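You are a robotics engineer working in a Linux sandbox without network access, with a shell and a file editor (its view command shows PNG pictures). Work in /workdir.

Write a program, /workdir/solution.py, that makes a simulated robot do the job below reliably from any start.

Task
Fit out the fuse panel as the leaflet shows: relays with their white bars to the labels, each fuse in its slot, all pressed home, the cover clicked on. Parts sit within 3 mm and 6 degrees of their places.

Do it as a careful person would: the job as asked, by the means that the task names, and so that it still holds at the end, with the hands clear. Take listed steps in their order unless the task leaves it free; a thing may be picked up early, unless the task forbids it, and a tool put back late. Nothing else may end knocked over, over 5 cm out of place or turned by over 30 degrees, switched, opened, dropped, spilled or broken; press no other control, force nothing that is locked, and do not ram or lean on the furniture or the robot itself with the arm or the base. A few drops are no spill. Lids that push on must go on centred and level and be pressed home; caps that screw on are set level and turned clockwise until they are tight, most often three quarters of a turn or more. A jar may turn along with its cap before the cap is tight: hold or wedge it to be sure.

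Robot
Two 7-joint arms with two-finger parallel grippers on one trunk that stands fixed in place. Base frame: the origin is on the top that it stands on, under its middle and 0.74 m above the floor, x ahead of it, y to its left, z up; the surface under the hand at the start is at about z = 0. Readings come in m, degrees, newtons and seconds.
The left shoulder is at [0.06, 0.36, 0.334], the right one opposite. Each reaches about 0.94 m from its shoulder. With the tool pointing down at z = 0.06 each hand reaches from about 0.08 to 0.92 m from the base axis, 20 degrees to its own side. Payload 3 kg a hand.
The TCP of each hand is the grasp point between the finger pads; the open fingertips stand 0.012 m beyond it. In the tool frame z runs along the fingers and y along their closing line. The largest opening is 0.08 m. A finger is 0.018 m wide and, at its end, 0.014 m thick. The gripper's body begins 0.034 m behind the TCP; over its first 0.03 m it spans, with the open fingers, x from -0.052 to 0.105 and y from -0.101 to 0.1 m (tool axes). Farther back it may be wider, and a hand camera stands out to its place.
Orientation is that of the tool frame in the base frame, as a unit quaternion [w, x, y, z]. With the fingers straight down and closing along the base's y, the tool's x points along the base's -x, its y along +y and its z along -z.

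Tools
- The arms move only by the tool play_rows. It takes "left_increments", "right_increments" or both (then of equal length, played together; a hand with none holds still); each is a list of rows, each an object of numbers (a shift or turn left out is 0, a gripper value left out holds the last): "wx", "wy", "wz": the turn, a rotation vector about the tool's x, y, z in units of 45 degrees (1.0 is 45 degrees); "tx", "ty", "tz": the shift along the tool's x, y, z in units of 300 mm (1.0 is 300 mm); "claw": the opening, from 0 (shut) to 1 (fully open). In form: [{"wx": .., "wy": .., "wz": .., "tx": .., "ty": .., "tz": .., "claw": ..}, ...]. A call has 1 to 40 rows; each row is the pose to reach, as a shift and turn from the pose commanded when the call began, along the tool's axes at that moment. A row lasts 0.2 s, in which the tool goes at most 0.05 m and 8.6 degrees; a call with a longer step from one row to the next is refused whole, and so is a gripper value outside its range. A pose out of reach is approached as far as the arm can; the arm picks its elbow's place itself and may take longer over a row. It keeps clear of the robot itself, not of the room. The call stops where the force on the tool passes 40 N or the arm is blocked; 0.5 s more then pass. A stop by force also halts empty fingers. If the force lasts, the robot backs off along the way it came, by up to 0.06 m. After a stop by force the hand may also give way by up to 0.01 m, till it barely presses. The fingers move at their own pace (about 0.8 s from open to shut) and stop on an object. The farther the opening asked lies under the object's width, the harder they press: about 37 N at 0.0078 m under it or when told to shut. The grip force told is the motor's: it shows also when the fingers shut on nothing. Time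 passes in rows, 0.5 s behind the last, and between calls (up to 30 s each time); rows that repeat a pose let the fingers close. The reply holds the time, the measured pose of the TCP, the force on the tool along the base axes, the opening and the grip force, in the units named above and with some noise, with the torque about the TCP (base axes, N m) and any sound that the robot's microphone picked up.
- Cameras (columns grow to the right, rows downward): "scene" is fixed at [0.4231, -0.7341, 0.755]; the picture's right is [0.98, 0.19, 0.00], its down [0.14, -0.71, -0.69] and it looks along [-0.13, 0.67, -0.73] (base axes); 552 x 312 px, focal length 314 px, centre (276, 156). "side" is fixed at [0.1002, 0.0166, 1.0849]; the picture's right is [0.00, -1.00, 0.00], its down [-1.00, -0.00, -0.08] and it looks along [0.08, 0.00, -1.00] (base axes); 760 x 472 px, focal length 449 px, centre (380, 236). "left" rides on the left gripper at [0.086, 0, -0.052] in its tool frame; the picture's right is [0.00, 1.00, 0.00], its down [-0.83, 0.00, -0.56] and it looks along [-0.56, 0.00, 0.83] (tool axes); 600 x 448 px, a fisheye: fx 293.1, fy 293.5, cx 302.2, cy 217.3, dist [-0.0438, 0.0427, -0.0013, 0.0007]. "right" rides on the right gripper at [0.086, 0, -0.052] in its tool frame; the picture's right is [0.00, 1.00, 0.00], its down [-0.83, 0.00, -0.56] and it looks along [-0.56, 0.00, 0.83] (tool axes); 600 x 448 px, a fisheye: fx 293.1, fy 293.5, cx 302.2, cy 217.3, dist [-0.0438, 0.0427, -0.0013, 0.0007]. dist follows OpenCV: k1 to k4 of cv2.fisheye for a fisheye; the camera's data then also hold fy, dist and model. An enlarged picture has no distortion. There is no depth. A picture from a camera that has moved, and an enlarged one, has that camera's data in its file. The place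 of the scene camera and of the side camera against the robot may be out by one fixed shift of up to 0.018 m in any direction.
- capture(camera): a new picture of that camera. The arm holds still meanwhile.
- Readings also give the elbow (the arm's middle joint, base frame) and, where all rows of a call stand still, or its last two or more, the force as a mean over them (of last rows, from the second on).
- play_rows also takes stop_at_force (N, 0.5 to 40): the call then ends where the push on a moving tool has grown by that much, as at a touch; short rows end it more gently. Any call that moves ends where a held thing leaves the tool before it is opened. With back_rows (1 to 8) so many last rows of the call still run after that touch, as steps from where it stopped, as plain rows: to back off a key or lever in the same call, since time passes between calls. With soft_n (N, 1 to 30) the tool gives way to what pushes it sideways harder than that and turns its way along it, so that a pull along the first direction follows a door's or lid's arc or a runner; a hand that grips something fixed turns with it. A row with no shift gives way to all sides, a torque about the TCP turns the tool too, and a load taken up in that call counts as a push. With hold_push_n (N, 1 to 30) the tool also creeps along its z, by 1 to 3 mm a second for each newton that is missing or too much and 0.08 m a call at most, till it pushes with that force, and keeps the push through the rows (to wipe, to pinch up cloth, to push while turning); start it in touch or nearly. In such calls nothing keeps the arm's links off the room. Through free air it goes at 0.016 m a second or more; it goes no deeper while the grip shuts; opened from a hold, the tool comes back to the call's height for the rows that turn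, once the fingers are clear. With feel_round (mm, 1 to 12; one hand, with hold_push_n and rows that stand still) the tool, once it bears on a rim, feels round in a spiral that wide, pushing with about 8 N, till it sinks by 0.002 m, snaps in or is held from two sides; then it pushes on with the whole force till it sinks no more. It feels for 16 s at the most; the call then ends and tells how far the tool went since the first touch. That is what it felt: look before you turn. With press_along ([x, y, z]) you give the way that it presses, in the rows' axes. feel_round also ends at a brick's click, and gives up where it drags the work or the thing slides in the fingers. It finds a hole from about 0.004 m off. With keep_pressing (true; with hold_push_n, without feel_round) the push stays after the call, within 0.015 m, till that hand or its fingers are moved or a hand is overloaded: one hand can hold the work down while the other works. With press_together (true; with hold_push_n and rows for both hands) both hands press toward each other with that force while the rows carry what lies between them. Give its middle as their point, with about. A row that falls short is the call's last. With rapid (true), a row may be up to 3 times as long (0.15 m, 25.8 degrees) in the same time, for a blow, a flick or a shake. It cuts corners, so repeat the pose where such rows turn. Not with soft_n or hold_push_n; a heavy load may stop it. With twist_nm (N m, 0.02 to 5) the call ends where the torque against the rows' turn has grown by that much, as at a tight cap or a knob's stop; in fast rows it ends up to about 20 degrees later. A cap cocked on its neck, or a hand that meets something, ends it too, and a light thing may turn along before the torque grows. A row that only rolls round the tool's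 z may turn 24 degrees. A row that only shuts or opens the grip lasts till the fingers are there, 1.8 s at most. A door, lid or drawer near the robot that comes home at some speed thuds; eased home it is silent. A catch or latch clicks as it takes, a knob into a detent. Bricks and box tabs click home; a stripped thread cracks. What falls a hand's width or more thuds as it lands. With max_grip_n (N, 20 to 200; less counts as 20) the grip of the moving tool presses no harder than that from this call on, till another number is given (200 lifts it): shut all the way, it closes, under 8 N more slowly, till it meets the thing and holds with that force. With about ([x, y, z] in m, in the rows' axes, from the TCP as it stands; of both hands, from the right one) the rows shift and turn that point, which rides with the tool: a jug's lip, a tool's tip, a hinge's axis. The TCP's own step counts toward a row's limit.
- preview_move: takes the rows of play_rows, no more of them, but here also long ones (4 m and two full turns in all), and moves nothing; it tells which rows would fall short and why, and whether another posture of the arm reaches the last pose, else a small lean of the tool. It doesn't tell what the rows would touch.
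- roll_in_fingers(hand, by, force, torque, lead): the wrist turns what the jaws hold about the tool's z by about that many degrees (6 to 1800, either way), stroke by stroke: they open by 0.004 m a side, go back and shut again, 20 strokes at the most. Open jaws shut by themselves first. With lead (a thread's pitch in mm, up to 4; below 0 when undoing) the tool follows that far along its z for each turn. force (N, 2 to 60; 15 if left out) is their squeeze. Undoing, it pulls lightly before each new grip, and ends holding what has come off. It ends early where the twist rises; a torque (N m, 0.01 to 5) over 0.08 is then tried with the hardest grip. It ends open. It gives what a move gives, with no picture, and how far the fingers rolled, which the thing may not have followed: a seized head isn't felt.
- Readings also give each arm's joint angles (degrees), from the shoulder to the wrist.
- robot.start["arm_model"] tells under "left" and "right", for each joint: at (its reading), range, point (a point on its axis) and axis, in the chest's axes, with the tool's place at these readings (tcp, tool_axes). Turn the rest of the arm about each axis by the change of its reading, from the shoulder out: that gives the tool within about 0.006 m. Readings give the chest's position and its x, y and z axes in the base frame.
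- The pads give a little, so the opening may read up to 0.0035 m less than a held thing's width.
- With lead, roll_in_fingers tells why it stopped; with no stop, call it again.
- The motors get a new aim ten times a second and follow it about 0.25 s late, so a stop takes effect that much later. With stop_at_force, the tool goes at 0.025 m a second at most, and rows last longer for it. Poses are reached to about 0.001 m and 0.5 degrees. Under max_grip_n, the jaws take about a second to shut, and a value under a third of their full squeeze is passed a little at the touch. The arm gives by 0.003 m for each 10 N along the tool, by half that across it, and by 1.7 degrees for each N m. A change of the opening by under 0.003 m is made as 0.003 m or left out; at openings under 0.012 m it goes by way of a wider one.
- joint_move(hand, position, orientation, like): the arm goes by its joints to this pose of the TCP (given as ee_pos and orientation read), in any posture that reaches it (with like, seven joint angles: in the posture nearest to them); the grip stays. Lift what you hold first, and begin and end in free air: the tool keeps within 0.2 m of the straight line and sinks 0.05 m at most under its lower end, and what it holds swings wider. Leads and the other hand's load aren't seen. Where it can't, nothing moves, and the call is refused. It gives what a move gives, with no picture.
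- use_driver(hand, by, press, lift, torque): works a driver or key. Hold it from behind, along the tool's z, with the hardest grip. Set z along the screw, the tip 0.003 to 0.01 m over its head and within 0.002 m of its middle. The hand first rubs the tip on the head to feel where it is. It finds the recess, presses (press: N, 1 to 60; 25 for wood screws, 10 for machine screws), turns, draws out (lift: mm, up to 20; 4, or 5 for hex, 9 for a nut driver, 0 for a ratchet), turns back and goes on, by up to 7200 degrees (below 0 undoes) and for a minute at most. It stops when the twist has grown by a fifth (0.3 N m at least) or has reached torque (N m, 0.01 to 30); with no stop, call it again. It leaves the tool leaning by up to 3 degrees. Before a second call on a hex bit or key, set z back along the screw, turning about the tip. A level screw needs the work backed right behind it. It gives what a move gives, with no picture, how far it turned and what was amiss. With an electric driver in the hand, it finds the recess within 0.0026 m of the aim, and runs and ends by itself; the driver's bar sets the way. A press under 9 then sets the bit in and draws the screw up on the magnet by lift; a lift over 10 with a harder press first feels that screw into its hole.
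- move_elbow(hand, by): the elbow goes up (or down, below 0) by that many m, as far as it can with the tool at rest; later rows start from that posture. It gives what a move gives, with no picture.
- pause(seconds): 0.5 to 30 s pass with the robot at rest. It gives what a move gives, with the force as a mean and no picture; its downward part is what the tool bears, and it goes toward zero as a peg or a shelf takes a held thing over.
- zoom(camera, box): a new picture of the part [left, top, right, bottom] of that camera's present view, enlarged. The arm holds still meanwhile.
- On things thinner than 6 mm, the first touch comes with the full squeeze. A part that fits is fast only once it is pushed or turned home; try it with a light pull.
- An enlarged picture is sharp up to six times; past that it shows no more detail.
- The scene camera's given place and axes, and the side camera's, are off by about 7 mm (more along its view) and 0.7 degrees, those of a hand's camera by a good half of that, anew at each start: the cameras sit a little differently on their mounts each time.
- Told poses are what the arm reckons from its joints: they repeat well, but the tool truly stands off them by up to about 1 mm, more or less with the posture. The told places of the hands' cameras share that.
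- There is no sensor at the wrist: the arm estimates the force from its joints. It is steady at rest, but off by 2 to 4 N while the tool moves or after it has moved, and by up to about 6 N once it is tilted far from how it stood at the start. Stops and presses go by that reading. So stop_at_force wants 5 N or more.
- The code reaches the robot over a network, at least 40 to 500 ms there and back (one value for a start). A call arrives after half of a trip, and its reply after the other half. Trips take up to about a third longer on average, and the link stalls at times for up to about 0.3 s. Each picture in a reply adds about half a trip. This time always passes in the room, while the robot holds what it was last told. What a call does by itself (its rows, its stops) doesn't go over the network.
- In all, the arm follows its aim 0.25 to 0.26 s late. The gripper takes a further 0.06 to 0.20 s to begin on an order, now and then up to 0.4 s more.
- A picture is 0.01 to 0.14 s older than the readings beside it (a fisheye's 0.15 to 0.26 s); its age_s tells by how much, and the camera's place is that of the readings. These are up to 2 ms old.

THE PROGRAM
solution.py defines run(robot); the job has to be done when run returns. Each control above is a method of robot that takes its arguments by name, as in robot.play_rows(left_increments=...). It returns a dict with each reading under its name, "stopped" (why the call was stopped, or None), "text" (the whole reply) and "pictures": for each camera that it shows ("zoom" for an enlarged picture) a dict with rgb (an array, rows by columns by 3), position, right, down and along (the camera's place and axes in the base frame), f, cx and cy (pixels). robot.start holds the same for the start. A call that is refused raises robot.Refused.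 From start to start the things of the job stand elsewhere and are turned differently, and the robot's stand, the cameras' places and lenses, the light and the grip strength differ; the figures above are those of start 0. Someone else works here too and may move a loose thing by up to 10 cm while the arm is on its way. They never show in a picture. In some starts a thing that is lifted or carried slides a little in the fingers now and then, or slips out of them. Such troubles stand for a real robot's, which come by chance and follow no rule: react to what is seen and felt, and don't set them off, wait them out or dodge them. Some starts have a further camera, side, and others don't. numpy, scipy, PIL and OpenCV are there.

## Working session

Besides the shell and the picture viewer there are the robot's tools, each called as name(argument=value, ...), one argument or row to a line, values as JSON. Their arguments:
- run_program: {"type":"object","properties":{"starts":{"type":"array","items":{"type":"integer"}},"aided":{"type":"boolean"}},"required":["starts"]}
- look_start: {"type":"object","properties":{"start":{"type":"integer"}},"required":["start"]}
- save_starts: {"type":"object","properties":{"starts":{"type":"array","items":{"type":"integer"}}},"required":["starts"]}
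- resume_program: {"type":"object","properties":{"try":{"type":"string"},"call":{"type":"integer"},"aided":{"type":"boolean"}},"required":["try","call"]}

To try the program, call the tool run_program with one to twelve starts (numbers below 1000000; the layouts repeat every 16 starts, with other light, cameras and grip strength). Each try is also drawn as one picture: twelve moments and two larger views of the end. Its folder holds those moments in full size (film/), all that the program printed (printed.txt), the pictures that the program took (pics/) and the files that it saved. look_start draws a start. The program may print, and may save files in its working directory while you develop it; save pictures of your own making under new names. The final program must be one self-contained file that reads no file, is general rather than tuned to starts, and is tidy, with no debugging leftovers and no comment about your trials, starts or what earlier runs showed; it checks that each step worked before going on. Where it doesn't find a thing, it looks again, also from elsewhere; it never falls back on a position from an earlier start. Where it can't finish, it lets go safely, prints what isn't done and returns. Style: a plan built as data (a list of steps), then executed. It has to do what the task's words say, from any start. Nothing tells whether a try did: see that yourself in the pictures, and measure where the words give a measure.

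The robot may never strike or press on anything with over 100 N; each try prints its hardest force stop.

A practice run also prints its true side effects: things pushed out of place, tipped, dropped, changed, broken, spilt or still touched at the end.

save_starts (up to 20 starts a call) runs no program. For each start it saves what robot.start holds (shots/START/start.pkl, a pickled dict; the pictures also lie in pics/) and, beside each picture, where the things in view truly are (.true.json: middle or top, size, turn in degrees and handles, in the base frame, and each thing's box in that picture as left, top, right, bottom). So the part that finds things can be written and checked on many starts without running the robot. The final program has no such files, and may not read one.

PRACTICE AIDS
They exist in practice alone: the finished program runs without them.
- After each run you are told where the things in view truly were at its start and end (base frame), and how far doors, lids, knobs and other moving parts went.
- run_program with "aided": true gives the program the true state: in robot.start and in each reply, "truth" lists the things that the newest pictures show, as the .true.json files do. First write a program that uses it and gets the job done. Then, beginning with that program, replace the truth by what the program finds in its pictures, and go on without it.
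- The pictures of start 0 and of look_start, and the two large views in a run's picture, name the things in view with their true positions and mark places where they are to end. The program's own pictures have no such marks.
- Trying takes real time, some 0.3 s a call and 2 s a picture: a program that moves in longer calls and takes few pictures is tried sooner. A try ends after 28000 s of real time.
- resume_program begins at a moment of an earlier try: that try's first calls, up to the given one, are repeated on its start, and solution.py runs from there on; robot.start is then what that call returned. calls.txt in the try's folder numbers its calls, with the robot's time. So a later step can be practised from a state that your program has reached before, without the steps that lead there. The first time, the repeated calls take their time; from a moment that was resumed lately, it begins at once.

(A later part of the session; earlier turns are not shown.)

```bash
cd /workdir && cat src/30_see.py src/35_things.py src/37_chart.py
```

```text
# ---------------------------------------------------------------- fitting shapes to pictures

class View:
    """A picture from a hand's camera; `camera` is the camera's pose in the base frame."""

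    def __init__(self, data, camera):
        self.data, self.camera, self.rgb = data, camera, data["rgb"]
        self.known_slopes = {}

    @property
    def eye(self):
        return self.camera[:3, 3]

    def pixels(self, points):
        c, d = (np.asarray(points) - self.eye) @ self.camera[:3, :3], self.data
        if "dist" in d:
            off = np.hypot(c[..., 0], c[..., 1]) + 1e-12
            angle = np.arctan2(off, c[..., 2])
            scale = angle * np.polyval([*d["dist"][::-1], 1], angle ** 2) / off
        else:
            scale = 1 / np.maximum(c[..., 2], 1e-3)
        return c[..., :2] * scale[..., None] * [d["f"], d.get("fy", d["f"])] + [d["cx"] - 0.5, d["cy"] - 0.5]

    def shows(self, pixels, border=2):
        return ((pixels >= border) & (pixels < np.array(self.rgb.shape[1::-1]) - 1 - border)).all(-1)

    def scale(self, point):
        """Pixels to a metre at that point."""
        return self.data["f"] / norm(point - self.eye)

    def slopes(self, blur):
        """How each colour changes to the right and downward, against its level nearby."""
        if blur not in self.known_slopes:
            image = cv2.GaussianBlur(self.rgb.astype(np.float32), (0, 0), blur)
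            level = cv2.blur(image, (int(16 * blur) | 1,) * 2) + 25
            self.known_slopes[blur] = [cv2.Sobel(image, cv2.CV_32F, dx, 1 - dx, scale=blur / 8) / level
                                       for dx in (1, 0)]
        return self.known_slopes[blur]


def sample(image, pixels):
    """The image's values between its pixels."""
    flat = pixels.reshape(-1, 2).astype(np.float32)
    rows = np.resize(flat, (len(flat) // 1000 + 1, 1000, 2))
    values = cv2.remap(image, rows, None, cv2.INTER_LINEAR, borderMode=cv2.BORDER_REPLICATE)
    return values.reshape(-1, *image.shape[2:])[:len(flat)].reshape(*pixels.shape[:-1], *image.shape[2:])


class Shape:
    """A thing as boxes, with points along their edges and round the marks on their upper faces.

    A solid is (box, radius of its edges); a mark is (flat box, +1 if light or -1 if dark).
    """

    def __init__(self, solids, marks=(), step=2 * MM):
        self.boxes = [solid for solid, _ in solids]
        rows = []
        for (middle, half), radius, sign in [(*s, 0) for s in solids] + [(m, 0, sign) for m, sign in marks]:
            axes = middle[:3, :3].T
            for (a, b, c), sb, sc in itertools.product(((0, 2, 1), (1, 2, 0), (2, 0, 1)), (1, -1), (1, -1)):
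                if half[a] < 1 * MM or sign and sb < 0:
                    continue
                count = max(2, round(2 * half[a] / step))
                centre = middle[:3, 3] + axes[b] * sb * (half[b] - radius) + axes[c] * sc * (half[c] - radius)
                for share in (np.arange(count) + 0.5) / count * 2 - 1:
                    point = centre + axes[a] * share * (half[a] - radius - 0.4 * MM)
                    rows.append([point, axes[a], axes[b] * sb, axes[c] * sc, (radius, sign, 0)])
        self.points, self.along, self.face, self.other_face, extra = np.swapaxes(rows, 0, 1)
        self.radius, self.sign = extra[:, 0], extra[:, 1]

    def outline(self, view, T, blockers=()):
        """The edge points that show at pose T: places in the thing, pixels, normals and signs."""
        eye = apply(inv(T), view.eye)
        to_eye = eye - self.points
        a, b = (self.face * to_eye).sum(1), (self.other_face * to_eye).sum(1)
        rim = self.face * np.abs(b)[:, None] + self.other_face * np.abs(a)[:, None]
        out = np.where(((a > 0) & (b > 0))[:, None], self.face + self.other_face, rim + 1e-12)
        out /= norm(out)[:, None]
        points = self.points + out * self.radius[:, None]
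        keep = np.where(self.sign != 0, a, np.maximum(a, b)) > 0.02 * norm(to_eye)
        lifted = points + to_eye / norm(to_eye)[:, None] * (0.5 * MM + 1.5 * self.radius[:, None])
        keep &= ~hidden(grown(self.boxes, -0.05 * MM), eye, lifted + out * 0.45 * self.radius[:, None])
        keep &= ~hidden(blockers, view.eye, apply(T, lifted))
        points, along, outward = points[keep], self.along[keep], self.other_face[keep]
        pixels = view.pixels(apply(T, points))
        tangent = view.pixels(apply(T, points + along * MM)) - pixels
        normals = tangent[:, ::-1] * [1, -1] / (norm(tangent)[:, None] + 1e-9)
        normals *= np.sign(((view.pixels(apply(T, points + outward * MM)) - pixels) * normals).sum(1) + 1e-12)[:, None]
        seen = view.shows(pixels) & (norm(tangent) > 0.3 * view.scale(T[:3, 3]) * MM)
        return points[seen], pixels[seen], normals[seen], self.sign[keep][seen]


FAINT_EDGE = 0.035


def search(view, shape, poses, shifts, blockers=(), keep=3):
    """The best of the poses, each tried with every shift, as a list of (share of edges found, pose)."""
    step = norm(shifts[1] - shifts[0]) * view.scale(poses[0][:3, 3])
    shrink = max(1, int(step / 2))
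    dx, dy = view.slopes(round(max(1.3, step / 5), 1))
    maps = []
    for angle in np.arange(12) * np.pi / 12:
        across = norm(dx * np.float32(np.cos(angle)) + dy * np.float32(np.sin(angle)))
        along = norm(dy * np.float32(np.cos(angle)) - dx * np.float32(np.sin(angle)))
        strength = np.maximum(across - 1.5 * along - FAINT_EDGE / 4, 0) / (across + FAINT_EDGE)
        strength = cv2.dilate(strength, np.ones((2 * int(step / 2) + 1,) * 2, np.uint8))
        maps.append(cv2.GaussianBlur(strength, (0, 0), max(0.6, step / 2))[::shrink, ::shrink])
    maps = np.pad(maps, ((0, 0), (1, 1), (1, 1)))
    found = []
    for T in poses:
        _, pixels, normals, _ = shape.outline(view, T, blockers)
        if len(pixels) < 12:
            continue
        layer = np.round(np.arctan2(normals[:, 1], normals[:, 0]) / np.pi * 12).astype(int) % 12
        moved = pixels + (view.pixels(T[:3, 3] + shifts) - view.pixels(T[:3, 3]))[:, None]
        cells = np.clip(np.round(moved / shrink).astype(int) + 1, 0, np.array(maps.shape[:0:-1]) - 1)
        scores = maps[layer, cells[..., 1], cells[..., 0]].sum(1) / (len(pixels) + 8)
        found.append((scores.max(), shift(*shifts[scores.argmax()]) @ T))
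    best = []
    for score, T in sorted(found, key=lambda pair: -pair[0]):
        if len(best) < keep and all(norm(untwist(inv(T) @ other) * [1, 1, 1, 0.02, 0.02, 0.02]) > 5 * MM
                                    for _, other in best):
            best.append((score, T))
    return best


def refine(view, shape, T, spread, reach, blockers=()):
    """Pull the shape's edges onto those of the picture, from up to `reach` (m) away.

    `spread` is how far the pose may be off along and about the thing's own axes (m, degrees);
    None stands for a thing that rests on a level. Gives the share of edges found and the pose.
    """
    if spread is None:
        upright = np.abs(T[2, :3]) > 0.7
        spread = np.r_[np.where(upright, 0.7 * MM, 3 * MM), np.where(upright, 6, 1)]
    spread = np.r_[spread[:3], np.radians(spread[3:])]
    scale = view.scale(T[:3, 3])
    dx, dy = view.slopes(round(max(1.3, 0.14 * MM * scale), 1))
    finest = max(1.5, 0.25 * MM * scale)
    start, way, share = T, np.zeros(6), 0.0
    for width in np.geomspace(max(reach * scale, finest), finest, 7):
        points, pixels, normals, signs = shape.outline(view, T, blockers)
        if len(points) < 12:
            return 0.0, T
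        offsets = np.arange(-np.ceil(2 * width) - 1, np.ceil(2 * width) + 2)
        line = pixels[:, None] + normals[:, None] * offsets[:, None]
        gx, gy, n = sample(dx, line), sample(dy, line), normals[:, None, :, None]
        across, along = gx * n[:, :, 0] + gy * n[:, :, 1], gy * n[:, :, 0] - gx * n[:, :, 1]
        strength = np.where(signs[:, None] != 0, -signs[:, None] * across.sum(-1) / 3 ** 0.5, norm(across))
        before, middle, after = strength[:, :-2], strength[:, 1:-1], strength[:, 2:]
        clear = np.maximum(middle - 1.5 * norm(along)[:, 1:-1] - FAINT_EDGE / 4, 0) / (np.abs(middle) + FAINT_EDGE)
        merit = clear * (middle >= before) * (middle > after) * np.exp(-0.5 * (offsets[1:-1] / width) ** 2)
        at = (np.arange(len(points)), merit.argmax(1))
        bend = np.minimum(before[at] - 2 * middle[at] + after[at], -1e-9)
        wanted = (pixels * normals).sum(1) + offsets[1:-1][at[1]] + np.clip((before - after)[at] / bend / 2, -1, 1)
        weights = clear[at] * (merit[at] > 0)

        def misses(v):
            return (view.pixels(apply(start @ twist(v), points)) * normals).sum(1) - wanted

        for _ in range(3):
            miss = misses(way)
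            J = np.array([(misses(way + nudge) - miss) / 1e-5 for nudge in np.eye(6) * 1e-5]).T
            trust = weights / (1 + (miss / (0.5 * width)) ** 2) ** 2 / (1.5 * finest) ** 2
            way = way - np.linalg.solve(J.T @ (trust[:, None] * J) + np.diag(spread ** -2.0),
                                        J.T @ (trust * miss) + way / spread ** 2)
        T = start @ twist(way)
        share = (np.minimum(weights / 0.4, 1) * (np.abs(misses(way)) < 1.5 * finest)).sum() / (len(points) + 4)
    return share, T


def grid(reach, step, first=(1, 0, 0), second=(0, 1, 0)):
    """Shifts on a square grid along two directions."""
    steps = np.arange(-round(reach / step), round(reach / step) + 1) * step
    return (steps[:, None, None] * first + steps[None, :, None] * second).reshape(-1, 3)


def match(view, shape, poses, shifts, spread, blockers=()):
    """Search, then refine: the share of edges found and the pose of the best fit."""
    reach = 1.2 * norm(shifts[1] - shifts[0])
    fits = [refine(view, shape, T, spread, reach, blockers) for _, T in search(view, shape, poses, shifts, blockers)]
    return max(fits, key=lambda pair: pair[0], default=(0.0, poses[0]))


# ---------------------------------------------------------------- the things of the job

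PANEL_TOP = 33 * MM
FUSE_SLOTS = [shift(-22 * MM, (80.5 - 23 * k) * MM) for k in range(8)]
RELAY_SLOTS = [shift(31 * MM, (60 - 60 * k) * MM) for k in range(3)]


def flat(x, y, T=np.eye(4)):
    return box(x, y, (0, 0), T)


LABELS = ([(flat((-19.1, -15.9), (-14.1, 14.1), slot @ shift(z=0.5 * MM)), 1) for slot in RELAY_SLOTS]
          + [(flat((-54, -38), (-92, 92), shift(z=0.6 * MM)), 1)])
PANEL = Shape([], (
    [(flat((x - 4.85, x + 4.55), (-1.2, 1.2), slot), -1) for slot in FUSE_SLOTS for x in (-8.1, 8.1)]
    + [(flat((x - 4, x + 3.7), (y - 1.2, y + 1.2), slot), -1) for slot in RELAY_SLOTS
       for x, y in ((-8.4, 0), (0, 8.4), (0, -8.4))]
    + [(flat((6.7, 9.05), (-3.85, 3.85), slot), -1) for slot in RELAY_SLOTS] + LABELS), 4 * MM)


def rod(a, b, radius, z):
    """A box round a level rod from a to b (mm)."""
    way = np.subtract(b, a)
    return box((0, norm(way)), (-radius, radius), z, shift(*np.multiply(a, MM)) @ turn("z", heading(way)))


CABLE = [(58, -55), (100, -57), (120, -72), (139, -100), (148, -150)]
PANEL_BOXES = ([box((-56, 56), (-98, 98), (-8, 0)), box((-60, 60), (-102, 102), (-33, -8)),
                box((-11, 11), (-126, 126), (-33, -28)), box((-7, 7), (-122, 122), (-33, -23)),
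                box((132, 170), (-183, -148), (-33, -5)), box((170, 186), (-176, -156), (-33, -25))]
               + [rod(a, b, 10, (-33, -11)) for a, b in zip(CABLE, CABLE[1:])])
HOLDER_TOP = 18 * MM
HOLDER = Shape([(box((-93, 93), (-88, 88), (-18, 0)), 0.8 * MM)],
               [(flat((x - 12.5, x + 12.5), (y - 1.5, y + 1.5)), -1) for x in (-66, -4) for y in (-63, -21, 21, 63)]
               + [(flat((49.5, 74.5), (y - 10, y + 10)), -1) for y in (-60, 0, 60)], 4 * MM)
COVER_TOP = 43 * MM
COVER_SEAT = shift(z=COVER_TOP - 8 * MM)
COVER = Shape([(box((-102, 102), (-60, 60), (-0.2, 0)), 0), (box((-30, 30), (-8, 8), (0, 16)), 0.8 * MM)], step=3 * MM)
COVER_BOXES = [box((-102, 102), (-60, 60), (-43, 0)), COVER.boxes[1]]
TRAY_BOXES = [box((-66, 66), (-66, 66), (0, 38))]
LEAFLET_LEAN = 27


class Kind:
    """A fuse or a relay. Its frame is that of its slot, moved to the middle of its body."""

    def __init__(self, name, body, radius, legs, marks, gap, turns, rests):
        self.name, self.half = name, np.array(body) * MM / 2
        self.seat = shift(z=self.half[2] + gap * MM)
        self.turns = [turn("z", degrees) for degrees in turns]
        self.rests = [turn("x", about_x) @ turn("z", about_z) for about_x, about_z in rests]
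        self.body, self.radius, self.marks = box(*np.outer(body, [-0.5, 0.5])), radius * MM, marks
        self.legs = [box(*leg) for leg in legs]
        self.shape = Shape([(self.body, self.radius)] + [(leg, 0) for leg in self.legs], marks, 1.5 * MM)
        self.leg_room = box(*np.c_[np.min(legs, 0)[:, 0], np.max(legs, 0)[:, 1]])
        self.corners = np.vstack([corners(b) for b in self.shape.boxes])
        self.tips = np.array([0, 0, self.corners[:, 2].min()])
        self.travel = -apply(self.seat, self.tips)[2]

    def resting(self, place, level, R):
        """The pose, turned by R, in which it touches the level at that place."""
        return shift(*place[:2], level - apply(R, self.corners)[:, 2].min()) @ R

    def uprightness(self, T):
        """By how many degrees it is from lying on a side that it can be passed on from."""
        up = np.abs(T[2, :3])
        return np.degrees(np.arccos(min(1, up[1] if self is FUSE else up[:2].max())))


FUSE = Kind("fuse", (29, 9, 21), 0.85, [((x - 3.95, x + 3.95), (-0.4, 0.4), (-23, -10.5)) for x in (-8.15, 8.15)],
            marks=[], gap=0.3, turns=(0, 180), rests=[(-90, 0), (-90, 90), (180, 0)])
RELAY = Kind("relay", (27.8, 27.8, 25.2), 0.6,
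             [((x - 3.15, x + 3.15), (y - 0.4, y + 0.4), (-24, -12.6)) for x, y in ((-8.4, 0), (0, 8.4), (0, -8.4))]
             + [((7.6, 8.4), (-3.15, 3.15), (-24, -12.6))],
             marks=[(flat((-12.3, -8.3), (-11.9, 11.9), shift(z=12.7 * MM)), 1)], gap=1.1, turns=(0,),
             rests=[(-90, 0), (-90, 90), (-90, 180), (-90, 270), (180, 0), (0, 0)])

RELAY_COLOURS = ("grey", "grey", "brown")
FUSE_COLOURS = ("blue", "green", "yellow", "red", "orange", "yellow", "blue", "green")
FITTINGS = ([(RELAY, colour, slot) for colour, slot in zip(RELAY_COLOURS, RELAY_SLOTS)]
            + [(FUSE, colour, slot) for colour, slot in zip(FUSE_COLOURS, FUSE_SLOTS)])
WANTED = Counter((kind, colour) for kind, colour, _ in FITTINGS)
FULL_PANEL = Shape([(placed(slot @ kind.seat, [kind.body])[0], kind.radius) for kind, _, slot in FITTINGS],
                   LABELS + [(placed(slot @ kind.seat, [mark])[0], sign)
                             for kind, _, slot in FITTINGS for mark, sign in kind.marks], 3 * MM)


def find_panel(view, shape, T, doubt, blockers):
    """The share of edges found and the panel's pose as this picture has it, within `doubt` (m) of T."""
    right, down, along = view.camera[:3, :3].T
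    poses = [shift(*(along * depth)) @ T @ turn("z", yaw)
             for depth in np.linspace(-doubt, doubt, 7) for yaw in np.linspace(-1, 1, 5) * doubt / (6 * MM)]
    return match(view, shape, poses, grid(doubt, doubt / 8, right, down), [8 * MM] * 3 + [2] * 3, blockers)


HUES = {"red": (-20, 9), "orange": (13, 31), "yellow": (36, 66), "green": (105, 160), "blue": (200, 250)}


def colour_of(view, kind, T, blockers):
    """The name of the colour of the body's upper face; None where glare or a cover hides it."""
    up = np.abs(T[2, :3]).argmax()
    spots = np.roll(np.insert(grid(0.8, 0.4)[:, :2], 0, np.sign(T[2, up]), 1), up, 1)
    points = apply(T, spots * kind.half)
    points = points[~hidden([*blockers, *placed(T, kind.legs)], view.eye, points)]
    if len(points) < 8:
        return None
    rgb = np.median(sample(cv2.blur(view.rgb, (5, 5)), view.pixels(points)), 0)
    if kind is RELAY:
        warmth = np.log((rgb[0] + 6) / (rgb[2] + 6))
        return "brown" if warmth > 0.35 else "grey" if warmth < 0.13 and rgb.max() < 225 else None
    hue, saturation, _ = colorsys.rgb_to_hsv(*rgb)
    hue = (hue * 360 + 60) % 360 - 60
    return next((name for name, (low, high) in HUES.items() if low < hue < high and saturation > 0.45), None)


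class Part:
    """A fuse or a relay, and where it was last seen."""

    def __init__(self, kind, pose, colour):
        self.kind, self.pose, self.colour = kind, pose, colour
        self.setbacks, self.home = Counter(), False

    def __str__(self):
        return f"the {self.colour} {self.kind.name}"

    def boxes(self):
        return placed(self.pose, [self.kind.body, self.kind.leg_room])


# ---------------------------------------------------------------- charts of the table

CELL = 2 * MM
CHART = np.dstack(np.meshgrid(np.arange(-0.02, 0.70, CELL), np.arange(-0.80, 0.80, CELL), indexing="ij"))


def tones(rgb):
    """Lightness, warmth and greenness, as logarithms."""
    r, g, b = np.moveaxis(np.log(np.asarray(rgb, np.float32) + 6), -1, 0)
    return np.stack([(r + g + b) / 3, r - b, g - (r + b) / 2], -1)


def chart_of(view, z):
    """The picture laid on the level z: its tones against the table's, and how well each cell is seen."""
    points = np.dstack([CHART, np.full(CHART.shape[:2], z)])
    pixels = view.pixels(points)
    rgb = sample(cv2.GaussianBlur(view.rgb.astype(np.float32), (0, 0), 0.7), pixels)
    steepness = (view.eye[2] - z) / norm(points - view.eye)
    seen = view.shows(pixels) & (steepness > 0.55)
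    seen[seen] = ~hidden(grown(view.hand_boxes, 3 * MM), view.eye, points[seen])
    chart = tones(rgb)
    return chart - np.median(chart[seen & (steepness > 0.7)], 0), seen * steepness ** 8


def mosaic(views, z):
    charts, weights = zip(*(chart_of(view, z) for view in views))
    weights = np.array(weights)[..., None] ** 3
    return ((np.array(charts) * weights).sum(0) / (weights.sum(0) + 1e-12)).astype(np.float32)


def ramp(values, low, high):
    return np.clip((values - low) / (high - low), 0, 1).astype(np.float32)


def rectangles(marked, length, width, z, count=1):
    """The poses at which a rectangle covers the most marked cells and has the fewest round it."""
    marked = cv2.resize(marked, None, fx=0.5, fy=0.5, interpolation=cv2.INTER_AREA)
    steps = np.arange(-36, 37) * 2 * CELL
    around = np.stack(np.meshgrid(steps, steps, [0], indexing="ij"), -1)[:, :, 0]
    yaws, scores = np.arange(-90, 90, 3), []
    for yaw in yaws:
        out = (np.abs(around @ turn("z", yaw)[:3, :2]) - [length / 2, width / 2]).max(-1)
        inside = ramp(out, CELL, -CELL)
        band = ramp(out, 16 * MM, 14 * MM) - inside
        scores.append(cv2.filter2D(marked, -1, inside / inside.sum() - band / band.sum()))
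    best, which, found = np.max(scores, 0), np.argmax(scores, 0), []
    places = CHART[::2, ::2] + CELL / 2
    for _ in range(count):
        cell = np.unravel_index(best.argmax(), best.shape)
        if best[cell] > 0.4:
            found.append(shift(*places[cell], z) @ turn("z", yaws[which[cell]]))
        best[norm(places - places[cell]) < 0.9 * width] = 0
    return found


def grey_rectangles(views):
    """Where the panel and its cover may be."""
    _, warmth, green = np.moveaxis(mosaic(views, 0.033), -1, 0)
    return rectangles(ramp(warmth, -0.1, -0.22) * ramp(green, 0.2, 0.1), 0.204, 0.12, 0, count=3)


def wooden_rectangles(views):
    light, warmth, _ = np.moveaxis(mosaic(views, HOLDER_TOP), -1, 0)
    return rectangles(ramp(light + 2 * warmth, 0.2, 0.42) * (warmth > -0.1), 0.186, 0.176, HOLDER_TOP)


def tray_boxes(views):
    trays = rectangles(ramp(mosaic(views, 0.02)[..., 2], 0.1, 0.2), 0.125, 0.125, 0)
    return [b for tray in trays for b in placed(tray, TRAY_BOXES)]


def leaflet_boxes(views):
    """A leaning box for each sheet of paper that stands at the far side of the table."""
    light, warmth, _ = np.moveaxis(mosaic(views, 0), -1, 0)
    paper = ndimage.binary_opening((warmth < -0.12) & (light > 0.3) & (CHART[..., 0] > 0.42), np.ones((3, 3)))
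    labels, count = ndimage.label(paper)
    boxes = []
    for sheet in (labels == k + 1 for k in range(count)):
        if sheet.any(0).sum() * CELL < 0.12:
            continue
        foot = CHART[sheet.argmax(0), np.arange(sheet.shape[1])][sheet.any(0)]
        slopes = np.tan(np.radians(np.arange(-25, 25, 0.25)))
        offsets = foot[:, 0] - np.outer(slopes, foot[:, 1])
        nearest = np.percentile(offsets, 15, axis=1)
        on_line = np.abs(offsets - nearest[:, None] - MM) < 2.5 * MM
        k = on_line.sum(1).argmax()
        T = shift(nearest[k]) @ turn("z", -np.degrees(np.arctan(slopes[k])))
        along = foot[on_line[k], 1] / MM / np.cos(np.arctan(slopes[k]))
        boxes.append(box((0, 120), (along.min() - 12, along.max() + 12), (-10, 305), T @ turn("y", LEAFLET_LEAN)))
    return boxes


def oddness(views, known, top=None):
    """How unlike the bare table, or the bare top of a box, each cell looks, where no known box hides it."""
    level = 0 if top is None else corners(top)[:, 2].max()
    points = np.dstack([CHART, np.full(CHART.shape[:2], level + 8 * MM)])
    total, weight = 0, 1e-4
    for view in views:
        chart, seen = chart_of(view, level + 8 * MM)
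        seen[seen > 0] *= ~hidden(grown(known, 3 * MM), view.eye, points[seen > 0])
        if top is not None:
            seen *= distance_to([top], points - [0, 0, 12 * MM]) < -3 * MM
            chart = (chart - np.median(chart[seen > 0], 0)) * (seen > 0)[..., None] if seen.any() else chart
        shade = ndimage.zoom(ndimage.median_filter(chart[::8, ::8, 0], 9), 8, order=1)
        odd = np.maximum.reduce([ramp(np.abs(chart[..., 1]), 0.12, 0.3), ramp(np.abs(chart[..., 2]), 0.05, 0.12),
                                 ramp(chart[..., 0] - shade, 0.35, 0.6)])
        total, weight = total + odd * seen ** 2, weight + seen ** 2
    return (total / weight).astype(np.float32)


def odd_spots(odd):
    """Places where a part may lie, the likeliest first, and boxes round what is too large to be one."""
    large, _ = ndimage.label(ndimage.binary_opening(odd > 0.5, np.ones((23, 23))))
    clutter = [box(*(np.array([CHART[cells][0, 0], CHART[cells][-1, -1]]).T / MM), (0, 130))
               for cells in ndimage.find_objects(large)]
    blurred = cv2.GaussianBlur(odd, (0, 0), 4) * (large == 0)
    merit = blurred - cv2.GaussianBlur(odd, (0, 0), 16)
    peaks = (merit == ndimage.maximum_filter(merit, 13)) & (merit > 0.2)
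    return CHART[peaks][np.argsort(-merit[peaks])], clutter
```

```bash
cd /workdir && ls runs | tail -14; for s in 33 34 35 36 38 39 40 42 44 45 47 48; do echo "== $s"; grep -E "refused|posture|joint_move|trouble" runs/013_start$s/log.txt | cut -c1-260 | head -24; done
```

```text
012_start3
012_start5
013_start33
013_start34
013_start35
013_start36
013_start38
013_start39
013_start40
013_start42
013_start44
013_start45
013_start47
013_start48
== 33
  28.9 c18 trouble find the large things: the panel was not found
  62.2 c34   posture (left, (113, 2, -50, 140, 10, 41, 56), (101.3, 2.1, -38, 139.6, 8.3, 41.4, 56.8))
  65.9 c36   posture (left, (115, -0, -57, 141, -4, 43, -29), (93.2, -0.2, -35.3, 141.5, -4, 42.7, -29.2))
 129.2 c65 refused joint_move was refused: it found no way there; nothing moved
 129.2 c65 refused joint_move was refused: it found no way there; nothing moved
 129.2 c65 refused joint_move was refused: it found no way there; nothing moved
 129.2 c65 refused joint_move was refused: it found no way there; nothing moved
 129.2 c65 refused joint_move was refused: it found no way there; nothing moved
 129.2 c65 refused joint_move was refused: it found no way there; nothing moved
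 132.7 c67 refused joint_move was refused: it found no way there; nothing moved
 244.2 c100   joint_move stopped (left hand): the held thing left the tool; the commanded pose is now the measured one
 244.2 c100   posture (left, (68, -12, -43, 167, -22, 23, 46), (77.5, 1.8, -40.9, 154.1, 0.2, 25, 43))
 244.2 c100 trouble clear the panel's edge: the left arm was stopped on its way
 262.0 c112 trouble fit the grey relay: the blue fuse is not in the left hand
 285.6 c119 refused joint_move was refused: it found no way there; nothing moved
 289.2 c120 refused joint_move was refused: it found no way there; nothing moved
 289.2 c120 refused joint_move was refused: it found no way there; nothing moved
 289.2 c120 refused joint_move was refused: it found no way there; nothing moved
 289.2 c120 refused joint_move was refused: it found no way there; nothing moved
 289.2 c120 refused joint_move was refused: it found no way there; nothing moved
 289.2 c120 trouble fit the grey relay: no way for the right arm
 289.2 c120 refused joint_move was refused: it found no way there; nothing moved
 289.2 c120 refused joint_move was refused: it found no way there; nothing moved
 289.2 c120 refused joint_move was refused: it found no way there; nothing moved
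== 34
  28.9 c15   posture (right, (51, 1, -37, 121, 3, 70, 12), (33.7, 0.4, -19.7, 121.3, 3.1, 70.1, 12.8))
 302.8 c134 refused joint_move was refused: it found no way there; nothing moved
 302.8 c134 refused joint_move was refused: it found no way there; nothing moved
 302.8 c134 refused joint_move was refused: it found no way there; nothing moved
 302.8 c134 refused joint_move was refused: it found no way there; nothing moved
 308.4 c135 refused joint_move was refused: it found no way there; nothing moved
 308.4 c135 trouble fit the grey relay: no way for the right arm
 405.1 c192 refused joint_move was refused: it found no way there; nothing moved
 448.8 c233 trouble fit the brown relay: the brown relay doesn't enter its slot
 483.1 c272 trouble fit the brown relay: the brown relay doesn't enter its slot
 495.2 c279 trouble recover: the brown relay isn't seen where it was laid
 602.5 c326   joint_move heard: thud
 602.5 c326   joint_move stopped (left hand): the held thing left the tool; the commanded pose is now the measured one
 602.5 c326   posture (left, (114, 13, -56, 127, -4, 17, -43), (119.2, -26.7, -84.9, 139.2, -21, 16.2, -47.4))
 602.5 c326 trouble fit the brown relay: the left arm was stopped on its way
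 602.5 c326 trouble fit the brown relay: the brown relay is not in the left hand
 676.0 c363 refused joint_move was refused: it found no way there; nothing moved
 725.4 c393 trouble fit the blue fuse: the blue fuse sat badly in the left hand
 941.9 c517 refused joint_move was refused: it found no way there; nothing moved
 941.9 c517 refused joint_move was refused: it found no way there; nothing moved
 941.9 c517 refused joint_move was refused: it found no way there; nothing moved
 941.9 c517 refused joint_move was refused: it found no way there; nothing moved
 941.9 c517 refused joint_move was refused: it found no way there; nothing moved
 941.9 c517 refused joint_move was refused: it found no way there; nothing moved
== 35
 112.5 c58 refused joint_move was refused: it found no way there; nothing moved
 216.5 c92 trouble fit the grey relay: the grey relay is not in the right hand
 292.0 c129 refused joint_move was refused: it found no way there; nothing moved
 298.7 c131   posture (right, (52, 4, -25, 139, 112, 26, -136), (40.4, 3.4, -13.1, 139, 111.7, 25.4, -136.4))
 426.4 c201 refused joint_move was refused: it found no way there; nothing moved
 436.0 c204 trouble fit the brown relay: the relay can't be made out in the right hand
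 457.6 c216 refused joint_move was refused: it found no way there; nothing moved
 457.6 c216 refused joint_move was refused: it found no way there; nothing moved
 457.6 c216 refused joint_move was refused: it found no way there; nothing moved
 457.6 c216 refused joint_move was refused: it found no way there; nothing moved
 457.6 c216 refused joint_move was refused: it found no way there; nothing moved
 457.6 c216 refused joint_move was refused: it found no way there; nothing moved
 457.6 c216 trouble fit the brown relay: no way for the left arm
 470.3 c222 trouble recover: the brown relay isn't seen where it was laid
 536.5 c248 refused joint_move was refused: it found no way there; nothing moved
 536.5 c248 refused joint_move was refused: it found no way there; nothing moved
 561.8 c260 refused joint_move was refused: it found no way there; nothing moved
 561.8 c260 refused joint_move was refused: it found no way there; nothing moved
 561.8 c260 refused joint_move was refused: it found no way there; nothing moved
 561.8 c260 refused joint_move was refused: it found no way there; nothing moved
 561.8 c260 refused joint_move was refused: it found no way there; nothing moved
 561.8 c260 refused joint_move was refused: it found no way there; nothing moved
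 561.8 c260 trouble fit the brown relay: no way for the left arm
 561.8 c260 refused joint_move was refused: it found no way there; nothing moved
== 36
 191.7 c83 trouble fit the grey relay: the grey relay is not in the right hand
 244.5 c106 refused joint_move was refused: it found no way there; nothing moved
 248.2 c107 refused joint_move was refused: it found no way there; nothing moved
 248.2 c107 refused joint_move was refused: it found no way there; nothing moved
 248.2 c107 refused joint_move was refused: it found no way there; nothing moved
 248.2 c107 refused joint_move was refused: it found no way there; nothing moved
 248.2 c107 refused joint_move was refused: it found no way there; nothing moved
 248.2 c107 trouble fit the grey relay: no way for the left arm
 248.2 c107 refused joint_move was refused: it found no way there; nothing moved
 248.2 c107 refused joint_move was refused: it found no way there; nothing moved
 248.2 c107 refused joint_move was refused: it found no way there; nothing moved
 248.2 c107 refused joint_move was refused: it found no way there; nothing moved
 248.2 c107 refused joint_move was refused: it found no way there; nothing moved
 248.2 c107 refused joint_move was refused: it found no way there; nothing moved
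 248.2 c107 trouble fit the grey relay: no way for the left arm
 255.8 c110 refused joint_move was refused: it found no way there; nothing moved
 255.8 c110 refused joint_move was refused: it found no way there; nothing moved
 255.8 c110 refused joint_move was refused: it found no way there; nothing moved
 255.8 c110 refused joint_move was refused: it found no way there; nothing moved
 255.8 c110 refused joint_move was refused: it found no way there; nothing moved
 255.8 c110 refused joint_move was refused: it found no way there; nothing moved
 255.8 c110 trouble fit the grey relay: no way for the right arm
 260.5 c112 refused joint_move was refused: it found no way there; nothing moved
 262.8 c113 refused joint_move was refused: it found no way there; nothing moved
== 38
  29.1 c15   posture (right, (-13, -2, 19, 124, 2, 70, 5), (-0.9, -1.6, 7, 123.7, 1.8, 69.8, 5.3))
  41.4 c23 trouble find the large things: the panel was not found
  71.7 c38 trouble find the large things: the panel was not found
  93.2 c50 trouble find the large things: the panel was not found
 125.9 c61   posture (right, (-19, -1, 25, 123, 2, 70, 5), (-6.4, -0.8, 12.6, 122.7, 1.5, 70.3, 5.4))
 135.9 c68   posture (right, (45, -1, -39, 123, 1, 70, 6), (18, -1.1, -11.7, 123, 1.1, 70, 5.8))
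 135.9 c69 trouble find the large things: the panel was not found
 351.7 c149 trouble fit the grey relay: the grey relay is not in the right hand
 504.3 c219 refused joint_move was refused: it found no way there; nothing moved
 586.5 c259 trouble fit the brown relay: the brown relay isn't seen where it was laid
 746.2 c309 trouble fit the brown relay: not found: a brown relay
 876.0 c348   joint_move stopped (left hand): the arm was blocked (hand on something outside); the commanded pose is now the measured one
 876.0 c348   posture (left, (19, 59, 11, 34, 6, 118, 28), (3.4, 24.6, 1.9, 67.6, -5.8, 105.4, -2.1))
 885.6 c351   posture (left, (33, -2, -38, 127, -4, 89, -4), (18.7, -1.6, -24, 126.8, -3.4, 88.4, -3.9))
 947.5 c373 trouble fit the brown relay: not found: a brown relay
1024.2 c396   joint_move heard: thud
1102.6 c418   joint_move stopped (left hand): the arm was blocked (hand on something outside); the commanded pose is now the measured one
1102.6 c418   posture (left, (-14, 41, 38, 74, -11, 105, 24), (-16.5, 28.1, 33.6, 80.9, -12, 104.6, 24.3))
1163.4 c439 trouble fit the brown relay: not found: a brown relay
1312.5 c481 refused joint_move was refused: it found no way there; nothing moved
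1318.2 c483 refused joint_move was refused: it found no way there; nothing moved
1318.2 c483 refused joint_move was refused: it found no way there; nothing moved
1318.2 c483 refused joint_move was refused: it found no way there; nothing moved
1318.2 c483 refused joint_move was refused: it found no way there; nothing moved
== 39
  30.9 c23 trouble find the large things: the panel was not found
  56.0 c38 trouble find the large things: the panel was not found
 141.3 c83 refused joint_move was refused: it found no way there; nothing moved
 264.3 c130 trouble fit the grey relay: the fingers met something beside the grey relay
 280.8 c138 trouble fit the grey relay: the fingers met something beside the grey relay
 298.6 c148 trouble fit the grey relay: the grey relay is not in the right hand
 337.5 c166   joint_move stopped (left hand): the force on the tool passed its limit at 40 N (the readings are from after the stop); the commanded pose is now the measured one
 337.5 c166   posture (left, (5, 28, 2, 60, 6, 111, 5), (-8.2, 27.1, 1.1, 69.2, -1.9, 105.3, -6.1))
 338.2 c167   joint_move stopped (left hand): the arm was blocked (hand on something outside); the commanded pose is now the measured one
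 338.2 c167   posture (left, (26, 13, -0, 109, 6, 69, 23), (-8.2, 27, 1.2, 69.2, -1.8, 105.4, -6.1))
 351.8 c175 trouble fit the grey relay: the fingers met something beside the grey relay
 359.1 c178   joint_move stopped (left hand): the arm was blocked; the commanded pose is now the measured one
 359.1 c178   posture (left, (-28, 37, 62, 128, -50, 44, -11), (-8.2, 26.9, 1.3, 69.9, -1.9, 104.7, -6.4))
 359.1 c178 trouble fit the grey relay: the left arm was stopped on its way
 371.7 c185 trouble fit the grey relay: the fingers met something beside the grey relay
== 40
  50.6 c26 trouble find the large things: the panel was not found
  68.4 c37 trouble find the large things: the panel was not found
 313.9 c135 trouble fit the grey relay: the left hand can't make out the relay
 385.4 c173 trouble fit the grey relay: the relay can't be made out in the right hand
 408.6 c186 refused joint_move was refused: it found no way there; nothing moved
 807.0 c398 refused joint_move was refused: it found no way there; nothing moved
 807.0 c398 refused joint_move was refused: it found no way there; nothing moved
 814.0 c400 refused joint_move was refused: it found no way there; nothing moved
 817.0 c401 refused joint_move was refused: it found no way there; nothing moved
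 819.1 c402 refused joint_move was refused: it found no way there; nothing moved
 819.1 c402 refused joint_move was refused: it found no way there; nothing moved
 819.1 c402 trouble fit the orange fuse: no way for the left arm
 827.2 c406 refused joint_move was refused: it found no way there; nothing moved
 839.3 c412 trouble fit the orange fuse: the orange fuse sat badly in the left hand
 930.3 c458 refused joint_move was refused: it found no way there; nothing moved
 991.7 c488   posture (left, (-18, 0, 19, 152, 27, 48, -168), (4.3, 0.1, -2.9, 152.4, 26.8, 47.9, -168.5))
1018.5 c503 refused joint_move was refused: it found no way there; nothing moved
1018.5 c503 trouble fit the blue fuse: no way for the left arm
1018.5 c503 refused joint_move was refused: it found no way there; nothing moved
1018.5 c503 trouble fit the blue fuse: no way for the left arm
1023.1 c504   joint_move stopped (left hand): the arm was blocked (arm near the robot's body); the commanded pose is now the measured one
1023.1 c504   posture (left, (-113, -22, 79, 167, -128, -27, -15), (-71.6, -4.8, 69.7, 161.5, -89.6, -6, -91.3))
1023.1 c504 trouble fit the blue fuse: the left arm was stopped on its way
1035.3 c510 trouble fit the blue fuse: the fingers met something beside the blue fuse
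== 42
  19.6 c14 trouble find the large things: the panel was not found
 116.3 c58   joint_move stopped (left hand): the arm was blocked (hand on something outside); the commanded pose is now the measured one
 116.3 c58   posture (left, (52, 33, -38, 85, 28, 102, 11), (37.5, 21.7, -30.3, 94.6, 23.5, 98.1, -0.9))
 417.6 c169 trouble find the parts: not found: a grey relay
 449.7 c182 refused joint_move was refused: it found no way there; nothing moved
 449.7 c182 refused joint_move was refused: it found no way there; nothing moved
 449.7 c182 refused joint_move was refused: it found no way there; nothing moved
 449.7 c182 refused joint_move was refused: it found no way there; nothing moved
 449.7 c182 refused joint_move was refused: it found no way there; nothing moved
 449.7 c182 refused joint_move was refused: it found no way there; nothing moved
 541.4 c209   joint_move stopped (left hand): the arm was blocked (hand on something outside); the commanded pose is now the measured one
 541.4 c209   posture (left, (1, 45, -1, 57, 1, 112, 0), (-9.9, 15.6, -0.8, 96.5, -6.4, 100.5, -11.3))
 546.9 c212   joint_move stopped (left hand): the force on the tool passed its limit at 45 N (the readings are from after the stop); the commanded pose is now the measured one
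 548.8 c213   joint_move stopped (left hand): the force on the tool passed its limit at 40 N (the readings are from after the stop); the commanded pose is now the measured one
 548.8 c213   posture (left, (-12, 13, 18, 106, 12, 52, 10), (17.4, 7.3, -18.5, 111.4, 28.8, 59.8, 45.8))
 550.1 c214   joint_move stopped (left hand): the force on the tool passed its limit at 47 N (the readings are from after the stop); the commanded pose is now the measured one
 550.1 c214   posture (left, (36, 20, -32, 109, 45, 33, 65), (17.6, 6.7, -18.3, 112.6, 29.4, 57.5, 45.9))
 556.9 c218 trouble find the parts: not found: a grey relay
 725.0 c280 refused joint_move was refused: it found no way there; nothing moved
 779.8 c309 trouble fit the grey relay: the grey relay can't be taken
 779.8 c309 trouble fit the grey relay: the grey relay can't be taken
 779.8 c309 trouble fit the grey relay: the grey relay can't be taken
 779.8 c309 trouble fit the grey relay: the grey relay can't be taken
 779.8 c309 trouble fit the grey relay: the grey relay can't be taken
== 44
  66.6 c39 refused joint_move was refused: it found no way there; nothing moved
  66.6 c39 refused joint_move was refused: it found no way there; nothing moved
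  72.6 c41 refused joint_move was refused: it found no way there; nothing moved
 150.2 c72 refused joint_move was refused: it found no way there; nothing moved
 150.2 c72 refused joint_move was refused: it found no way there; nothing moved
 150.2 c72 refused joint_move was refused: it found no way there; nothing moved
 150.2 c72 refused joint_move was refused: it found no way there; nothing moved
 150.2 c72 refused joint_move was refused: it found no way there; nothing moved
 150.2 c72 refused joint_move was refused: it found no way there; nothing moved
 218.1 c94 refused joint_move was refused: it found no way there; nothing moved
 222.0 c95 refused joint_move was refused: it found no way there; nothing moved
 222.0 c95 refused joint_move was refused: it found no way there; nothing moved
 310.5 c149 refused joint_move was refused: it found no way there; nothing moved
 468.0 c252 refused joint_move was refused: it found no way there; nothing moved
 468.0 c252 refused joint_move was refused: it found no way there; nothing moved
 468.0 c252 refused joint_move was refused: it found no way there; nothing moved
 468.0 c252 refused joint_move was refused: it found no way there; nothing moved
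 468.0 c252 refused joint_move was refused: it found no way there; nothing moved
 468.0 c252 refused joint_move was refused: it found no way there; nothing moved
 468.0 c252 trouble fit the blue fuse: no way for the left arm
 468.0 c252 refused joint_move was refused: it found no way there; nothing moved
 468.0 c252 refused joint_move was refused: it found no way there; nothing moved
 468.0 c252 refused joint_move was refused: it found no way there; nothing moved
 468.0 c252 refused joint_move was refused: it found no way there; nothing moved
== 45
 547.5 c213 trouble fit the grey relay: the relay can't be made out in the right hand
 552.2 c216 trouble fit the grey relay: the relay can't be made out in the right hand
 636.8 c262 refused joint_move was refused: it found no way there; nothing moved
 636.8 c262 refused joint_move was refused: it found no way there; nothing moved
 636.8 c262 refused joint_move was refused: it found no way there; nothing moved
1093.1 c509 refused joint_move was refused: it found no way there; nothing moved
1093.1 c509 refused joint_move was refused: it found no way there; nothing moved
1093.1 c509 refused joint_move was refused: it found no way there; nothing moved
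1093.1 c509 refused joint_move was refused: it found no way there; nothing moved
1093.1 c509 refused joint_move was refused: it found no way there; nothing moved
1093.1 c509 refused joint_move was refused: it found no way there; nothing moved
1093.1 c509 trouble fit the yellow fuse: no way for the right arm
1093.1 c509 refused joint_move was refused: it found no way there; nothing moved
1093.1 c509 refused joint_move was refused: it found no way there; nothing moved
1093.1 c509 refused joint_move was refused: it found no way there; nothing moved
1093.1 c509 refused joint_move was refused: it found no way there; nothing moved
1093.1 c509 refused joint_move was refused: it found no way there; nothing moved
1093.1 c509 refused joint_move was refused: it found no way there; nothing moved
1093.1 c509 trouble fit the yellow fuse: no way for the right arm
1312.2 c618 refused joint_move was refused: it found no way there; nothing moved
== 47
 207.9 c89 trouble clear the panel's edge: the green fuse is not in the right hand
 629.9 c345 refused joint_move was refused: it found no way there; nothing moved
 629.9 c345 refused joint_move was refused: it found no way there; nothing moved
 629.9 c345 refused joint_move was refused: it found no way there; nothing moved
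 629.9 c345 refused joint_move was refused: it found no way there; nothing moved
 629.9 c345 refused joint_move was refused: it found no way there; nothing moved
 629.9 c345 refused joint_move was refused: it found no way there; nothing moved
 629.9 c345 trouble fit the red fuse: no way for the right arm
 691.1 c381 refused joint_move was refused: it found no way there; nothing moved
 703.4 c387 refused joint_move was refused: it found no way there; nothing moved
 703.4 c387 refused joint_move was refused: it found no way there; nothing moved
1007.0 c577 refused joint_move was refused: it found no way there; nothing moved
1018.9 c582 trouble put the cover on: the cover isn't where it was
1037.3 c594 refused joint_move was refused: it found no way there; nothing moved
1059.2 c608 trouble put the cover on: the cover can't be made out in the hand
1064.7 c613 trouble put the cover on: the cover can't be made out in the hand
1070.4 c618 trouble put the cover on: the cover can't be made out in the hand
1075.9 c623 trouble put the cover on: the cover can't be made out in the hand
1081.5 c628 trouble put the cover on: the cover can't be made out in the hand
== 48
  28.5 c17   posture (left, (113, 2, -49, 140, 9, 41, 56), (100.9, 2, -37.5, 139.8, 8.9, 41.4, 56.6))
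  31.9 c19   posture (left, (115, -0, -57, 142, -4, 43, -29), (92.9, -0.2, -34.8, 141.6, -3.9, 42.7, -29.2))
  85.3 c44 refused joint_move was refused: it found no way there; nothing moved
 160.6 c68   joint_move stopped (left hand): the force on the tool passed its limit at 40 N (the readings are from after the stop); the commanded pose is now the measured one
 160.6 c68   posture (left, (-30, 55, -8, 42, -14, 111, -38), (-14.4, 32, -1.3, 77.2, -4.4, 102.1, -16.7))
 212.4 c91 trouble fit the grey relay: the relay can't be made out in the right hand
 215.9 c94 trouble fit the grey relay: the relay can't be made out in the right hand
 352.0 c178 trouble fit the brown relay: the relay can't be made out in the right hand
 420.8 c223 refused joint_move was refused: it found no way there; nothing moved
 423.4 c224 refused joint_move was refused: it found no way there; nothing moved
 597.7 c329 refused joint_move was refused: it found no way there; nothing moved
 597.7 c329 refused joint_move was refused: it found no way there; nothing moved
 908.2 c524 refused joint_move was refused: it found no way there; nothing moved
 908.2 c524 refused joint_move was refused: it found no way there; nothing moved
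 908.2 c524 refused joint_move was refused: it found no way there; nothing moved
 908.2 c524 refused joint_move was refused: it found no way there; nothing moved
 908.2 c524 refused joint_move was refused: it found no way there; nothing moved
 908.2 c524 refused joint_move was refused: it found no way there; nothing moved
 908.2 c524 trouble put the cover on: no way for the left arm
 908.2 c524 refused joint_move was refused: it found no way there; nothing moved
 908.2 c524 refused joint_move was refused: it found no way there; nothing moved
 908.2 c524 refused joint_move was refused: it found no way there; nothing moved
 908.2 c524 refused joint_move was refused: it found no way there; nothing moved
 908.2 c524 refused joint_move was refused: it found no way there; nothing moved
```

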